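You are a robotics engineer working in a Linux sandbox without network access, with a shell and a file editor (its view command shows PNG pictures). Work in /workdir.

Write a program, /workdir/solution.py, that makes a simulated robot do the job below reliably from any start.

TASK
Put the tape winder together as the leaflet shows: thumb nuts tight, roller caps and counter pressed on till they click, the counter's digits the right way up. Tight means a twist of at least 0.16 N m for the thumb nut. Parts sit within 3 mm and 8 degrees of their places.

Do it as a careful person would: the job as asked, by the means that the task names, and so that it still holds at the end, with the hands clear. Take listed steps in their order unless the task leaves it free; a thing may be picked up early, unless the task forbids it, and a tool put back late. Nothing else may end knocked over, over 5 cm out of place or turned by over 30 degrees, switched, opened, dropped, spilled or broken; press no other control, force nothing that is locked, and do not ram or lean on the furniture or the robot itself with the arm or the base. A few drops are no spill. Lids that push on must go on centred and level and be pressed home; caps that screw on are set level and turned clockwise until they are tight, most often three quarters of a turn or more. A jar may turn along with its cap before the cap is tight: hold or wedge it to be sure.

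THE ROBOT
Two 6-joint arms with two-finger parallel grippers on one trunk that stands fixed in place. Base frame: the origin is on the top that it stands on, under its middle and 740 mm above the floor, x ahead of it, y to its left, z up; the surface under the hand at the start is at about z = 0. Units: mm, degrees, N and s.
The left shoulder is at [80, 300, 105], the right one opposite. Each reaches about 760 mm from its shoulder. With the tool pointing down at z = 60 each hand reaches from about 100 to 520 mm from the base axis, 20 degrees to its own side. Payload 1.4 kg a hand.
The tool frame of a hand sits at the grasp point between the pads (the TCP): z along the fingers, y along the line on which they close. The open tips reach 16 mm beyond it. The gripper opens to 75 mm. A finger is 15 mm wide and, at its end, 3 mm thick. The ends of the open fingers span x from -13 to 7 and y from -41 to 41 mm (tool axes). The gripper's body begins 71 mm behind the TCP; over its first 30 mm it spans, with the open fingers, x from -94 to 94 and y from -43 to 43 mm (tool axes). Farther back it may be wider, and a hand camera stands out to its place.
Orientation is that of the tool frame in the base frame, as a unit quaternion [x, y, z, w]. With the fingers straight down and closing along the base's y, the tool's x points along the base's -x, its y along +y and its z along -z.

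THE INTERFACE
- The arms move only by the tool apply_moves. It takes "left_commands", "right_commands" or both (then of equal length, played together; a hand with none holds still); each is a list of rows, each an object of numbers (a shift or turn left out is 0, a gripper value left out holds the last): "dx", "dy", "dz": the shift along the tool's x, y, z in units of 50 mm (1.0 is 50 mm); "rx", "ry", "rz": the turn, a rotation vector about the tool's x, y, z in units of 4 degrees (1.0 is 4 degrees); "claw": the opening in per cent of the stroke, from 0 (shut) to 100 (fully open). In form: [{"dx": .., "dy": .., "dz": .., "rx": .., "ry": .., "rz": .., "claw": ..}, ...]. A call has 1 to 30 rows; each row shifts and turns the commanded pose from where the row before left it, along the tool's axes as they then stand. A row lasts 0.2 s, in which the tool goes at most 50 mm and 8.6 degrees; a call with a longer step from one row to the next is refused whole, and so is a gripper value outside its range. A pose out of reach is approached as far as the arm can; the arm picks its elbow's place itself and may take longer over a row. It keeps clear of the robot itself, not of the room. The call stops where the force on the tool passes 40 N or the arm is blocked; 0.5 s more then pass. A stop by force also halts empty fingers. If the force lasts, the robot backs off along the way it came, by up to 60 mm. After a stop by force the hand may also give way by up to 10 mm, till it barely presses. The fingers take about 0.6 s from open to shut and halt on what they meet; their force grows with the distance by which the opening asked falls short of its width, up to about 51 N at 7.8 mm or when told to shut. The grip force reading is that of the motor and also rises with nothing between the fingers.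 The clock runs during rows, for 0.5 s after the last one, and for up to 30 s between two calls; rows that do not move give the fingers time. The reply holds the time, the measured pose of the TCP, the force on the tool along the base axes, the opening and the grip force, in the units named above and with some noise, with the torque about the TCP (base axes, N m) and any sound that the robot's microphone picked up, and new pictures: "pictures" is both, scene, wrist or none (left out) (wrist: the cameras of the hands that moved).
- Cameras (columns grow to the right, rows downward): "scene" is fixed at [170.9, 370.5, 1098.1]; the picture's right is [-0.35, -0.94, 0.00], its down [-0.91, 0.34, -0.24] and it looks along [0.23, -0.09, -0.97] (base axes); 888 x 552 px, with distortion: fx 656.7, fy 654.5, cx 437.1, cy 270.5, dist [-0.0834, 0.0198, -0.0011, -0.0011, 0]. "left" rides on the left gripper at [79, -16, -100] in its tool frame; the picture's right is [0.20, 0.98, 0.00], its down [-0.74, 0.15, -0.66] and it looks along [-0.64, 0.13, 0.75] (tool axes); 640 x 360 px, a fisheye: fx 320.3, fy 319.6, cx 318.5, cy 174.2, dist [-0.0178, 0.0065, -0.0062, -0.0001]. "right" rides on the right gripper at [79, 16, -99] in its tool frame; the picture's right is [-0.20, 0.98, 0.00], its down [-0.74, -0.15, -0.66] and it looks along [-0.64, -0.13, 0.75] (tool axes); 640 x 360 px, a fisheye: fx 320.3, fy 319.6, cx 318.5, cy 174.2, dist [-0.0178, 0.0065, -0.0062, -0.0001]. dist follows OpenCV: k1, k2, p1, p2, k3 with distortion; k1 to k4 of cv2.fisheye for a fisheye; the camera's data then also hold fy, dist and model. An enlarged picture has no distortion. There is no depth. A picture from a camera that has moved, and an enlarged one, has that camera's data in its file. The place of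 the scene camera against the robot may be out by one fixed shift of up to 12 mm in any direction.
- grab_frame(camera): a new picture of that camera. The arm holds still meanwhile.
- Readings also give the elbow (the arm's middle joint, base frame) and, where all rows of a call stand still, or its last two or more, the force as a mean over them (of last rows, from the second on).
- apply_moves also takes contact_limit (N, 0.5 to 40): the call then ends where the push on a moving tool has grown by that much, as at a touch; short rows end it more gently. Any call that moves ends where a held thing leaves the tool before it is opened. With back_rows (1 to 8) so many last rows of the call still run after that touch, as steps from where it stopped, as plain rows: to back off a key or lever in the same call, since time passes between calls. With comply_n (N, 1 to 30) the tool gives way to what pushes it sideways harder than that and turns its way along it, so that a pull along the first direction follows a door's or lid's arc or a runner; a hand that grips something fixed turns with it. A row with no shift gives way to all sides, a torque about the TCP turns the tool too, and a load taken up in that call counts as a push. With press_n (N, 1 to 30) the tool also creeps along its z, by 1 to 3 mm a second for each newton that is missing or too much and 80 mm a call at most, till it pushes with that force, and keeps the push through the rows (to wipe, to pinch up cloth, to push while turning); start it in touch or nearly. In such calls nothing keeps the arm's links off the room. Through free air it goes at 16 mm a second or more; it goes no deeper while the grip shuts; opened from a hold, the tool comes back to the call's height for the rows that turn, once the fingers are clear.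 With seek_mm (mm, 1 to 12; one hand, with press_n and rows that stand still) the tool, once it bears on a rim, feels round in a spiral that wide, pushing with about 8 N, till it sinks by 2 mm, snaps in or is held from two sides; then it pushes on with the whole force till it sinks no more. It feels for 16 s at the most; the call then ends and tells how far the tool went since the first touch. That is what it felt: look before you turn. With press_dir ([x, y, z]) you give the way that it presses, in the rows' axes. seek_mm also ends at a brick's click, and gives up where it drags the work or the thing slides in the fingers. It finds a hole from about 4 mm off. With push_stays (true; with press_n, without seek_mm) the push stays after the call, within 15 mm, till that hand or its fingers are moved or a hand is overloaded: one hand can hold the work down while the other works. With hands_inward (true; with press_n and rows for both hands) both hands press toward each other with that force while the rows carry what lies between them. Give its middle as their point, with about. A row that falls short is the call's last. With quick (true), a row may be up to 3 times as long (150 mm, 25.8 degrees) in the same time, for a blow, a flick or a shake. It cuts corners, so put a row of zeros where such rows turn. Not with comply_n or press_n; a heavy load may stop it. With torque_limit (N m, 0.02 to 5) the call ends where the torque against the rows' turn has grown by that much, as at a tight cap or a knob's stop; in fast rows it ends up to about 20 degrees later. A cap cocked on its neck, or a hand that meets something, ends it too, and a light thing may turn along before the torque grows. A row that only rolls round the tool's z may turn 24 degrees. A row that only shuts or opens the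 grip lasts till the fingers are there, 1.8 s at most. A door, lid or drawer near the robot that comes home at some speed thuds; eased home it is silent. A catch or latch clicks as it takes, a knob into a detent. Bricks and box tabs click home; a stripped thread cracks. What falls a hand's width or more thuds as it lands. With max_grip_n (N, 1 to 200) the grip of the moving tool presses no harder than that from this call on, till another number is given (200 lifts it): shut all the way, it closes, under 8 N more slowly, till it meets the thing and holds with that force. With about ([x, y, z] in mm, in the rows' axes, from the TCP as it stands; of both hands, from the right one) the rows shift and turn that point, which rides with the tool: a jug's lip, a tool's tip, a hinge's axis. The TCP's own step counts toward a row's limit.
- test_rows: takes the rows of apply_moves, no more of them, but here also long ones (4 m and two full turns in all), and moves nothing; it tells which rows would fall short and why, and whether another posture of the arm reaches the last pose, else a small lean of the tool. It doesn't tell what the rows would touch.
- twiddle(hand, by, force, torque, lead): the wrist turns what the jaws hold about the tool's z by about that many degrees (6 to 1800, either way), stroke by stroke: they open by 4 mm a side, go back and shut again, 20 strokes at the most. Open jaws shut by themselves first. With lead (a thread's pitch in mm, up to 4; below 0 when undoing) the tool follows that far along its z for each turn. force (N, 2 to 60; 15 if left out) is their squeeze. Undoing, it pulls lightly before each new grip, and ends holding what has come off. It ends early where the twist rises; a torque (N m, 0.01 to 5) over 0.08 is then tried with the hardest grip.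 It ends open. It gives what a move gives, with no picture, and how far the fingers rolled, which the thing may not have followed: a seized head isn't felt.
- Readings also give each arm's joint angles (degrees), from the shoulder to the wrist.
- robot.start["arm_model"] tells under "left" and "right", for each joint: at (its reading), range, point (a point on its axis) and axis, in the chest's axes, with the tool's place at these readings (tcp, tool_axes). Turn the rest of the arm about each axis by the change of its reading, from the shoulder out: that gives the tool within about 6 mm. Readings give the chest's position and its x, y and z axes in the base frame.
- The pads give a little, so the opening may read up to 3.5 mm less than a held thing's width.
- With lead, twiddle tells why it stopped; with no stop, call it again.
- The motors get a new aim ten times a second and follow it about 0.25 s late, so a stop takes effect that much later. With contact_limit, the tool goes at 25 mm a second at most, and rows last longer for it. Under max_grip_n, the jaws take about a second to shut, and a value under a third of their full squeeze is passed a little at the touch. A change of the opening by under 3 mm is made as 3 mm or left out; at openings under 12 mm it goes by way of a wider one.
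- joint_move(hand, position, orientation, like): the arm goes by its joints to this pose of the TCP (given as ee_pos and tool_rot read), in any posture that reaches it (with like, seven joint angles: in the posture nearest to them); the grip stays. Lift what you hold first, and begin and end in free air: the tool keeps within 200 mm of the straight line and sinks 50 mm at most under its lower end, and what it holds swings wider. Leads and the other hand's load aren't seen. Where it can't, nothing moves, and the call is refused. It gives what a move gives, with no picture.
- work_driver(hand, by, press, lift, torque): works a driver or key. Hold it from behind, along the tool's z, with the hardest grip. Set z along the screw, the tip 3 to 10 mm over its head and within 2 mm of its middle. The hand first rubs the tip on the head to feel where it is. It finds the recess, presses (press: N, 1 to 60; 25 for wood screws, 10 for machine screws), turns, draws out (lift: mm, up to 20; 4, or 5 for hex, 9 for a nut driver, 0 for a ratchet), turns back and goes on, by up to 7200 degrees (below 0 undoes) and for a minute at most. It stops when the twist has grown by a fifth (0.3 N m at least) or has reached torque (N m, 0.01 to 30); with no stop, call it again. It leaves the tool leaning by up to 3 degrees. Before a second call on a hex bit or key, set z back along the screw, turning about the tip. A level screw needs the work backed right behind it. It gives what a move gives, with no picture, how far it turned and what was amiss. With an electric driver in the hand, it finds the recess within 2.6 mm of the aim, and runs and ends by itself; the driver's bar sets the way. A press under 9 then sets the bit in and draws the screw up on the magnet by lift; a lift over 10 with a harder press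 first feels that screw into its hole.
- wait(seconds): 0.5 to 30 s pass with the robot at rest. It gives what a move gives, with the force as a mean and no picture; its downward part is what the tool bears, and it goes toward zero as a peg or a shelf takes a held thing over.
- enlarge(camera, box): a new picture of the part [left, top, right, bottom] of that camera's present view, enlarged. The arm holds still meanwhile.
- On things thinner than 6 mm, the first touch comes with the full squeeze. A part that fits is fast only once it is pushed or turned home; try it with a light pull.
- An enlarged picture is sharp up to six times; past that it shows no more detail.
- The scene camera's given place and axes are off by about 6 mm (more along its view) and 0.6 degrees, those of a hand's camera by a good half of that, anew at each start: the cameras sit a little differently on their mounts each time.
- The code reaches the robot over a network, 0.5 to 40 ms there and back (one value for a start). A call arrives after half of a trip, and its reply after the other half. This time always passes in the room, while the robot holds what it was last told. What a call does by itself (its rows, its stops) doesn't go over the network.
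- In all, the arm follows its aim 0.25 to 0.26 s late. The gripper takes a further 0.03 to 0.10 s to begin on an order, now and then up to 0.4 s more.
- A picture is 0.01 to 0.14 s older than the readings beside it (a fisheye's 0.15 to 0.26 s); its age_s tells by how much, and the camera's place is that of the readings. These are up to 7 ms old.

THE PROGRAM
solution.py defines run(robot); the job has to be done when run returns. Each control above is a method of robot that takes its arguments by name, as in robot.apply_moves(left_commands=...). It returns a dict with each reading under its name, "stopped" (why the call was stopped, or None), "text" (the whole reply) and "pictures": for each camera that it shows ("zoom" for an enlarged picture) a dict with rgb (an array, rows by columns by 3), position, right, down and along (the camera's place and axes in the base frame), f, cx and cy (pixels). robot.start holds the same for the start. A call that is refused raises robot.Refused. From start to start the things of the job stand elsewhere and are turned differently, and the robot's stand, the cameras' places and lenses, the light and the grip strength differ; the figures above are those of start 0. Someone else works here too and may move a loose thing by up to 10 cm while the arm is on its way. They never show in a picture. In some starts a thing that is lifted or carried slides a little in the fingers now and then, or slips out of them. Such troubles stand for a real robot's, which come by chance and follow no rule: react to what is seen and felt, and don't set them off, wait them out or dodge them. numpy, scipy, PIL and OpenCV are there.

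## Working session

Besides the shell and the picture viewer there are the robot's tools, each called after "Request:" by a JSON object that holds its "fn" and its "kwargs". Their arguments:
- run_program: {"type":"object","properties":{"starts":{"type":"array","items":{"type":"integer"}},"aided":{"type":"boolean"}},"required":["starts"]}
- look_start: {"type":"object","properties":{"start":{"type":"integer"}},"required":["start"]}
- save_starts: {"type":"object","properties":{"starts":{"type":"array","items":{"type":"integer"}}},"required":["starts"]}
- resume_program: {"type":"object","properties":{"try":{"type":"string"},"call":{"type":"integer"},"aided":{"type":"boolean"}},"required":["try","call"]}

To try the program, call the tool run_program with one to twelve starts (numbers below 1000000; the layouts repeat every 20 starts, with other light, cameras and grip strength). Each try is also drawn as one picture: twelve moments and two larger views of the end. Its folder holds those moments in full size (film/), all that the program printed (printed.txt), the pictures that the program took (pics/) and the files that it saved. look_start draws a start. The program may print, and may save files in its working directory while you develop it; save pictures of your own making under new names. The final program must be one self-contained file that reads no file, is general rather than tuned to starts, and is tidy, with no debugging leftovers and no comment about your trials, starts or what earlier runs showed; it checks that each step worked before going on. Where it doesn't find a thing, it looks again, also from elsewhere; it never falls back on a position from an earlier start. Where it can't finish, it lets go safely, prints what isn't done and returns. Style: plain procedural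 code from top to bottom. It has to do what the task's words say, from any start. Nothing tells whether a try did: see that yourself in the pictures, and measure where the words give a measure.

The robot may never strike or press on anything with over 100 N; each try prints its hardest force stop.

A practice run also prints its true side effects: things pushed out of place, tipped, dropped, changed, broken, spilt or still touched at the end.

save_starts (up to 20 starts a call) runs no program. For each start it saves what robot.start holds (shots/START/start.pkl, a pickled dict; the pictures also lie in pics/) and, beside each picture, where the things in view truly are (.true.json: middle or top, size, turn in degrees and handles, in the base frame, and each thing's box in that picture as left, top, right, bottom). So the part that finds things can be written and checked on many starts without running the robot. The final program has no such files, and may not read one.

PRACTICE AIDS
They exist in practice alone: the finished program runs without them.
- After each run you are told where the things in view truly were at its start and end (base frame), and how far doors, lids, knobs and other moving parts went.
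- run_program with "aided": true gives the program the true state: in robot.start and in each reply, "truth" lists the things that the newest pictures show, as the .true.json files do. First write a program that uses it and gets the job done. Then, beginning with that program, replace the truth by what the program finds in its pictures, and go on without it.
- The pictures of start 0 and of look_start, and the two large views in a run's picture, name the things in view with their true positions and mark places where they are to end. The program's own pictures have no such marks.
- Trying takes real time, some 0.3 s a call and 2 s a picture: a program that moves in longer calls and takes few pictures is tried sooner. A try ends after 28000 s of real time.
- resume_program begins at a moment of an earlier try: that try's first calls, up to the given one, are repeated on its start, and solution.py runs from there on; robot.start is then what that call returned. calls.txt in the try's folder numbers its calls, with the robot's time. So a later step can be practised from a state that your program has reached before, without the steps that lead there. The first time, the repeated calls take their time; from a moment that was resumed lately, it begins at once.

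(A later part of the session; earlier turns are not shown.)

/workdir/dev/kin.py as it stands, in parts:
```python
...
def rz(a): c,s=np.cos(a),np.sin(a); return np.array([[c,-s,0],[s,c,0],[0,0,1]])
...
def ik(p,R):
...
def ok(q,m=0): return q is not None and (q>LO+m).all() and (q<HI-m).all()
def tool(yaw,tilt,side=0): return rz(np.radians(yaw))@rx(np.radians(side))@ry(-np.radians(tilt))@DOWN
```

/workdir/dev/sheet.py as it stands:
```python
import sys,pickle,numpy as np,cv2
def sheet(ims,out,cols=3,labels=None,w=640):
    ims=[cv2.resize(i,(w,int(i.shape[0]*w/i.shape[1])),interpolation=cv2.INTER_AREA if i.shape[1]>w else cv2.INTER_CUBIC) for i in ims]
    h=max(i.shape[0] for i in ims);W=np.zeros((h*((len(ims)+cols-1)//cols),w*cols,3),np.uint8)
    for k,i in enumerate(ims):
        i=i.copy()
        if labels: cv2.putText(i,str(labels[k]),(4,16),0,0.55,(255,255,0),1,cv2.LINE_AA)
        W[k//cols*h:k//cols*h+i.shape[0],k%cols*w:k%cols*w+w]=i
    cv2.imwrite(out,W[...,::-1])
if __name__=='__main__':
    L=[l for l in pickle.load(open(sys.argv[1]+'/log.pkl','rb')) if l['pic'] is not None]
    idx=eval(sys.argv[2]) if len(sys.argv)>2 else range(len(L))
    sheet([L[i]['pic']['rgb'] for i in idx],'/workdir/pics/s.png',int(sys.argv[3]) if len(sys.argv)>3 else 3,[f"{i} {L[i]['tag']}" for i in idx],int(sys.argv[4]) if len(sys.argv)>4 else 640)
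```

View /workdir/start0/pics/000_scene.png

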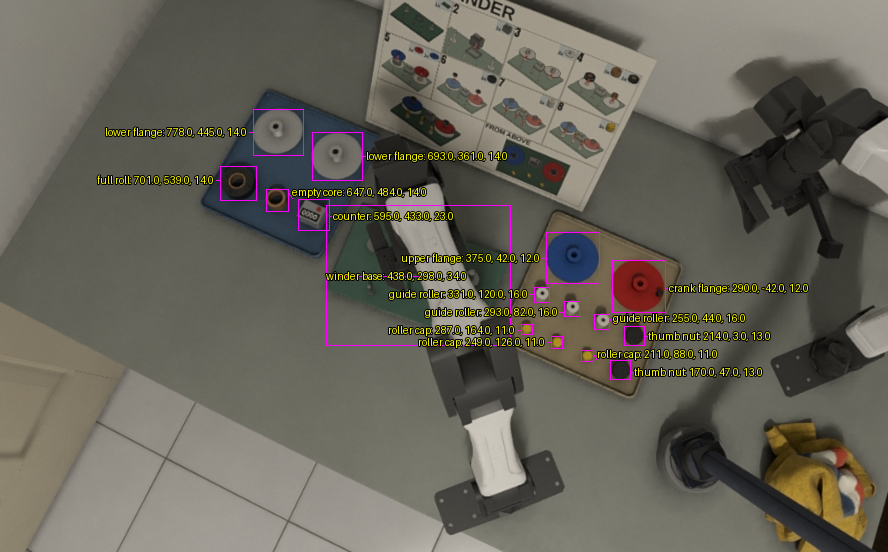

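```bash
cd /workdir; cat > dev/reach.py <<'E'
exec(open('/workdir/dev/kin.py').read())
np.set_printoptions(precision=1,suppress=True,linewidth=170)
Rc=np.array([[.2034,-.7391,-.6422],[.9791,.1543,.1326],[.0011,-.6557,.755]]);pc=np.array([79,-16,-99])
cam=np.array([pc+Rc@[a,b,c] for a in(-22,22) for b in(-22,22) for c in(0,-25)])
body=np.array([[x,y,z] for x in(-94,10) for y in(-45,45) for z in(-71,-101)])
def rmax(R,z):
    lo,hi=300,800
    best=0
    for r in np.arange(780,400,-5.):
        q=ik(np.array([60+r,300,z]),R)
        if ok(q,2) and q[3]<80 and q[2]<168: return r,q
    return 0,None
res=[]
for yaw in range(-180,180,10):
  for tilt in range(-80,60,5):
    for side in range(-60,61,10):
        R=tool(yaw,tilt,side)
        if R[0,2]<0.2: continue
        h=min((cam@R.T)[:,2].min(),(body@R.T)[:,2].min())
        if h<5: continue
        r,q=rmax(R,16)
        if r: res.append((abs(side),r,yaw,tilt,side,h,q))
for s in range(0,61,10):
    for hh in(5,15):
        b=sorted([x for x in res if x[0]==s and x[5]>hh],key=lambda x:-x[1])[:2]
        for x in b: print(hh,x[:5],round(x[5]),x[6])
E
time python3 dev/reach.py
```

```text
5 (0, np.float64(620.0), 0, 35, 0) 12 [ 0.  72.4 19.2 53.4 90.   0. ]
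5 (0, np.float64(615.0), -10, 35, 0) 12 [-1.1 68.1 27.8 49.7 83.7 -9.1]
15 (0, np.float64(595.0), -10, 30, 0) 23 [-0.8 68.8 24.5 57.2 84.6 -9.4]
15 (0, np.float64(595.0), 0, 30, 0) 23 [ 0.  67.5 27.1 55.4 90.   0. ]
5 (10, np.float64(625.0), -30, 35, 10) 10 [ -0.6  70.   24.6  50.3  80.3 -30.6]
5 (10, np.float64(625.0), -20, 35, 10) 10 [  0.6  68.8  27.1  48.   86.8 -21.5]
15 (10, np.float64(615.0), -120, -25, 10) 16 [   8.8   73.9   21.2   66.3  109.7 -112.2]
15 (10, np.float64(615.0), 120, -25, -10) 16 [ -8.8  73.9  21.2  66.3  70.3 112.2]
5 (20, np.float64(650.0), -120, -25, 20) 8 [   7.5   76.9   17.6   57.8  105.8 -112. ]
5 (20, np.float64(650.0), 120, -25, -20) 8 [ -7.5  76.9  17.6  57.8  74.2 112. ]
15 (20, np.float64(640.0), -120, -20, 20) 17 [   6.3   70.3   28.6   55.   100.6 -112.6]
15 (20, np.float64(640.0), 120, -20, -20) 17 [ -6.3  70.3  28.6  55.   79.4 112.6]
5 (30, np.float64(675.0), -120, -20, 30) 7 [   5.    73.3   26.4   45.3   96.4 -111.6]
5 (30, np.float64(675.0), 50, 35, -30) 9 [-0.6 73.5 23.7 38.8 99.7 55.1]
15 (30, np.float64(670.0), -120, -15, 30) 16 [   3.7   72.8   25.5   48.5   91.1 -112.5]
15 (30, np.float64(670.0), 120, -15, -30) 16 [ -3.7  72.8  25.5  48.5  88.9 112.5]
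5 (40, np.float64(705.0), 60, 35, -40) 8 [ -0.   77.9  19.8  32.5 103.5  66.8]
5 (40, np.float64(700.0), 50, 35, -40) 8 [-2.1 73.4 29.  26.6 94.2 59. ]
15 (40, np.float64(690.0), -120, -5, 40) 19 [  -0.2   73.9   25.3   42.7   75.7 -113.4]
15 (40, np.float64(690.0), -110, -5, 40) 19 [   1.9   74.    25.5   40.7   83.3 -103.8]
5 (50, np.float64(720.0), -120, -5, 50) 6 [  -1.1   76.6   26.3   29.6   71.3 -110.5]
5 (50, np.float64(720.0), -110, -5, 50) 6 [   1.2   75.2   29.7   25.7   80.6 -102.1]
real	0m4.670s
user	0m4.605s
sys	0m0.098s
```

```bash
cd /workdir; cat > dev/reach2.py <<'E'
exec(open('/workdir/dev/kin.py').read())
import json,pickle
np.set_printoptions(precision=0,suppress=True,linewidth=170)
for s in range(20):
    th=json.load(open(f'shots/{s}/pics/000_scene.true.json'))['things']
    st=pickle.load(open(f'shots/{s}/start.pkl','rb'))
    r=lambda p:round(float(np.hypot(p[0]-60,p[1]-300)))
    b=[t for t in th if t['name']=='winder base'][0];R=rz(np.radians(b['yaw']))
    sp=[r(b['centre']+R@[x,y,0]) for x,y in((-86,20),(86,20),(0,31),(-62,-58),(0,-40),(62,-58))]
    o={n:[r(t['centre']) for t in th if t['name']==n] for n in('lower flange','full roll','empty core','counter','upper flange','crank flange','thumb nut','roller cap')}
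    print(s,sp,*o.values(),np.array(st['arm_model']['left'][0]['point']) if isinstance(st['arm_model']['left'],list) else np.array(st['arm_model']['left']['joints'][0]['point']))
for z in(18,35,70,100):
  for t in(0,10,20,25,30,35,40):
    o=[]
    for yaw in(0,30,60,90,115):
        g=[r for r in range(100,700,5) if (lambda q:ok(q,2) and q[3]<79 and q[2]>22)(ik(np.array([60.+r,300,z]),tool(yaw,t)))]
        o.append((min(g),max(g)) if g else None)
    print(z,t,o)
E
python3 dev/reach2.py
```

```text
Traceback (most recent call last):
  File "/workdir/dev/reach2.py", line 11, in <module>
    print(s,sp,*o.values(),np.array(st['arm_model']['left'][0]['point']) if isinstance(st['arm_model']['left'],list) else np.array(st['arm_model']['left']['joints'][0]['point']))
                                                                                                                                   ~~~~~~~~~~~~~~~~~~~~~~~^^^^^^^^^^
KeyError: 'joints'
```

```bash
cd /workdir; python3 - <<'E'
import pickle
st=pickle.load(open('shots/3/start.pkl','rb'));print(st['arm_model']['left']);print(list(st))
print([pickle.load(open(f'shots/{s}/start.pkl','rb'))['arm_model']['left']['point'][0] for s in range(20)] if 'point' in st['arm_model']['left'] else '')
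E
sed -i 's/,np.array(st\[.arm_model.*$/)/' dev/reach2.py; python3 dev/reach2.py
```

```text
{'at': [0.48, 25.2, 0.0, 74.85, 81.32, 89.27, 0.69], 'range': [[-148.0, 173.0], [-88.0, 118.0], [0.0, 0.0], [2.0, 175.0], [-88.0, 88.0], [2.0, 178.0], [-118.0, 118.0]], 'point': [[60.0, 300.0, -40.9], [80.0, 299.8, 0.0], [80.0, 299.8, 0.0], [192.4, 298.9, 238.9], [444.1, 296.8, 255.2], [481.8, 296.5, 180.3], [441.5, 296.4, 146.0]], 'axis': [[0.0, 0.0, -1.0], [0.0084, 1.0, 0.0], [0.0, 0.0, 0.0], [0.0084, 1.0, 0.0], [0.0084, 1.0, 0.0], [0.9997, -0.0084, -0.024], [0.0241, 0.0126, 0.9996]], 'slides': [False, False, False, False, False, False, False], 'tcp': [394.4, 294.5, 16.1], 'tool_axes': [[-0.9997, -0.0037, 0.0241], [-0.004, 0.9999, -0.0125], [-0.0241, -0.0126, -0.9996]]}
['stopped', 'text', 't', 'left_ee_pos', 'left_tool_rot', 'left_contact_force', 'left_wrist_torque', 'left_finger_gap', 'left_finger_force', 'left_joint angles', 'left_elbow', 'right_ee_pos', 'right_tool_rot', 'right_contact_force', 'right_wrist_torque', 'right_finger_gap', 'right_finger_force', 'right_joint angles', 'right_elbow', 'chest position', 'chest axes', 'pictures', 'arm_model']
[[60.0, 300.0, -40.9], [60.0, 300.0, -40.9], [60.0, 300.0, -40.9], [60.0, 300.0, -40.9], [60.0, 300.0, -40.9], [60.0, 300.0, -40.9], [60.0, 300.0, -40.9], [60.0, 300.0, -40.9], [60.0, 300.0, -40.9], [60.0, 300.0, -40.9], [60.0, 300.0, -40.9], [60.0, 300.0, -40.9], [60.0, 300.0, -40.9], [60.0, 300.0, -40.9], [60.0, 300.0, -40.9], [60.0, 300.0, -40.9], [60.0, 300.0, -40.9], [60.0, 300.0, -40.9], [60.0, 300.0, -40.9], [60.0, 300.0, -40.9]]
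0 [452, 346, 402, 384, 349, 294] [732, 636] [684] [615] [551] [407] [412] [276, 335] [265, 257, 260]
1 [387, 286, 338, 319, 283, 229] [663, 565] [619] [548] [484] [355] [377] [256, 308] [207, 210, 227]
2 [488, 371, 433, 423, 383, 326] [732, 636] [684] [615] [551] [407] [412] [276, 335] [265, 257, 260]
3 [450, 335, 396, 385, 346, 288] [732, 636] [684] [615] [551] [407] [412] [276, 335] [265, 257, 260]
4 [442, 335, 391, 374, 338, 283] [691, 599] [639] [572] [509] [405] [425] [298, 353] [257, 260, 273]
5 [461, 351, 409, 393, 357, 301] [732, 636] [684] [615] [551] [407] [412] [276, 335] [265, 257, 260]
6 [427, 320, 376, 359, 323, 268] [691, 599] [639] [572] [509] [405] [425] [298, 353] [257, 260, 273]
7 [396, 286, 343, 330, 291, 235] [663, 565] [619] [548] [484] [355] [377] [256, 308] [207, 210, 227]
8 [465, 338, 404, 404, 360, 299] [732, 636] [684] [615] [551] [407] [412] [276, 335] [265, 257, 260]
9 [466, 345, 409, 402, 361, 302] [732, 636] [684] [615] [551] [407] [412] [276, 335] [265, 257, 260]
10 [434, 339, 389, 363, 332, 281] [691, 599] [639] [572] [509] [420] [438] [309, 365] [273, 275, 286]
11 [418, 317, 370, 349, 315, 261] [663, 565] [619] [548] [484] [355] [377] [256, 308] [207, 210, 227]
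12 [447, 333, 393, 381, 343, 285] [732, 636] [684] [615] [551] [407] [412] [276, 335] [265, 257, 260]
13 [437, 319, 381, 373, 332, 274] [706, 606] [665] [594] [527] [351] [355] [220, 277] [213, 201, 203]
14 [455, 356, 408, 384, 352, 300] [732, 636] [684] [615] [551] [407] [412] [276, 335] [265, 257, 260]
15 [450, 342, 399, 382, 346, 291] [732, 636] [684] [615] [551] [407] [412] [276, 335] [265, 257, 260]
16 [454, 343, 402, 387, 350, 294] [732, 636] [684] [615] [551] [407] [412] [276, 335] [265, 257, 260]
17 [455, 352, 407, 386, 352, 298] [732, 636] [684] [615] [551] [399] [398] [259, 318] [261, 249, 247]
18 [407, 295, 353, 342, 303, 246] [663, 565] [619] [548] [484] [355] [377] [256, 308] [207, 210, 227]
19 [408, 301, 357, 342, 304, 249] [663, 565] [619] [548] [484] [355] [377] [256, 308] [207, 210, 227]
18 0 [(100, 450), (100, 455), (100, 470), (100, 490), (100, 510)]
18 10 [(100, 505), (100, 505), (100, 500), (100, 490), (100, 480)]
18 20 [(100, 550), (100, 545), (100, 525), (100, 485), None]
18 25 [(100, 570), (100, 565), (100, 540), (100, 485), None]
18 30 [(100, 595), (100, 580), (100, 550), (110, 480), None]
18 35 [(100, 615), (100, 600), (100, 560), (150, 470), None]
18 40 [(110, 640), (100, 620), (100, 570), (200, 460), None]
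35 0 [(100, 435), (100, 440), (100, 455), (100, 480), (100, 500)]
35 10 [(100, 500), (100, 495), (100, 490), (100, 480), (100, 465)]
35 20 [(100, 545), (100, 540), (100, 520), (100, 475), None]
35 25 [(100, 565), (100, 560), (100, 535), (100, 470), None]
35 30 [(100, 590), (100, 575), (100, 545), (110, 465), None]
35 35 [(100, 610), (100, 595), (100, 555), (150, 455), None]
35 40 [(100, 635), (100, 615), (100, 565), (200, 445), None]
70 0 [(100, 405), (100, 410), (100, 425), (100, 445), (105, 465)]
70 10 [(100, 475), (100, 475), (100, 465), (100, 445), (120, 425)]
70 20 [(100, 530), (100, 525), (100, 500), (110, 440), None]
70 25 [(100, 555), (100, 545), (100, 515), (125, 435), None]
70 30 [(100, 575), (100, 565), (100, 530), (135, 425), None]
70 35 [(100, 600), (100, 585), (110, 540), (150, 415), None]
70 40 [(100, 620), (100, 605), (120, 550), (200, 400), None]
100 0 [(100, 365), (100, 370), (105, 385), (125, 410), (145, 425)]
100 10 [(100, 450), (100, 450), (100, 435), (135, 405), (175, 370)]
100 20 [(100, 515), (100, 505), (110, 475), (155, 395), None]
100 25 [(100, 540), (100, 530), (115, 490), (170, 385), None]
100 30 [(100, 565), (100, 550), (125, 510), (190, 370), None]
100 35 [(100, 585), (100, 570), (135, 525), (220, 350), None]
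100 40 [(100, 610), (110, 590), (145, 540), None, None]
```

```bash
cd /workdir; python3 - <<'E'
import pickle
L=[l for l in pickle.load(open('runs/007_start0/log.pkl','rb')) if l['pic'] is not None]
print([(i,l['tag']) for i,l in enumerate(L)]); print({k:v for k,v in L[4]['pic'].items() if k!='rgb'}); print({k:v for k,v in L[3]['pic'].items() if k!='rgb'})
E
python3 dev/sheet.py runs/007_start1 "[4,6,8,10,12,14]" 3 600
```

```text
[(0, 'fin'), (1, 'fin'), (2, 'fin'), (3, 's0'), (4, 's0z'), (5, 's1'), (6, 's1z'), (7, 's2'), (8, 's2z'), (9, 's3'), (10, 's3z'), (11, 's4'), (12, 's4z'), (13, 's5'), (14, 's5z')]
{'position': array([248.2, 282.7, 285.3]), 'right': array([-0.2024,  0.9751, -0.09  ]), 'down': array([0.4167, 0.1689, 0.8932]), 'along': array([ 0.8862,  0.1433, -0.4406]), 'f': 441.1, 'cx': 316.3, 'cy': 506.2, 'age_s': 0.169}
{'position': array([248.2, 282.7, 285.3]), 'right': array([-0.2024,  0.9751, -0.09  ]), 'down': array([0.4167, 0.1689, 0.8932]), 'along': array([ 0.8862,  0.1433, -0.4406]), 'f': 320.3, 'cx': 318.5, 'cy': 174.2, 'fy': 319.6, 'dist': array([-0.0178,  0.0065, -0.0062, -0.0001]), 'model': 'fisheye', 'age_s': 0.159}
```

View /workdir/pics/s.png

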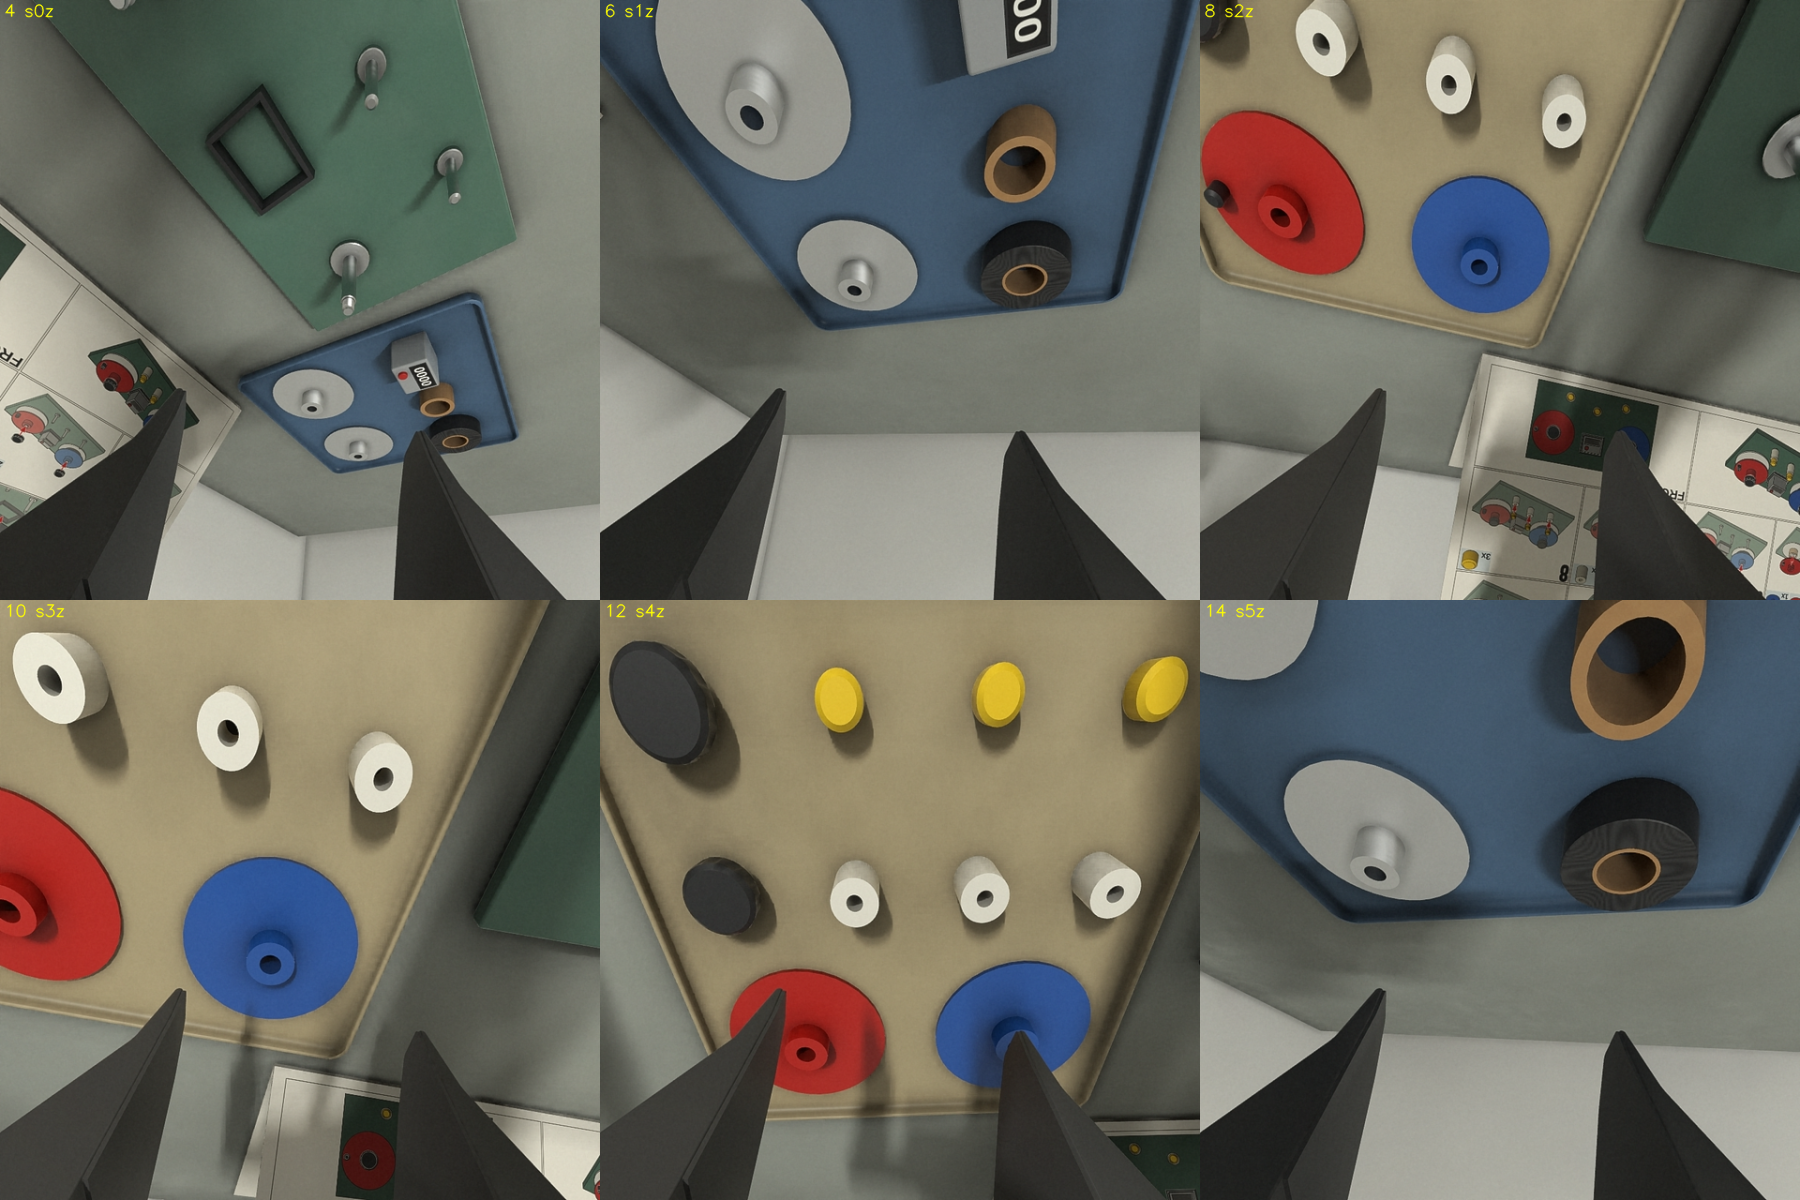

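```bash
cd /workdir; python3 - <<'E'
import pickle,json,numpy as np,cv2,sys
sys.path.insert(0,'dev')
F,G=pickle.load(open('dev/fits3.pkl','rb'));print({k:round(float(v),2) for k,v in G.items()})
from sheet import sheet
ims=[cv2.imread(f'shots/{s}/pics/000_scene.png')[...,::-1] for s in range(20)]
sheet(ims,'pics/s.png',4,list(range(20)),480)
E
```

```text
{'H': 13.78, 'eH': 12.46, 'bx': 135.01, 'by': 79.88, 'sx': 86.0, 'sy': 19.88, 'cr': 13.86, 'cz': 17.0, 'tr': 2.96, 'tz': 67.11, 'sr': 4.59, 'sz': 58.32, 'px': 61.98, 'py': -58.12, 'my': -40.13, 'pr': 6.9, 'pz': 16.95, 'qr': 1.75, 'qz': 51.79, 'ox': 24.52, 'oy': 20.89, 'ky': 31.06, 'kz': 21.73, 'ix': 20.47, 'iy': 16.77}
```

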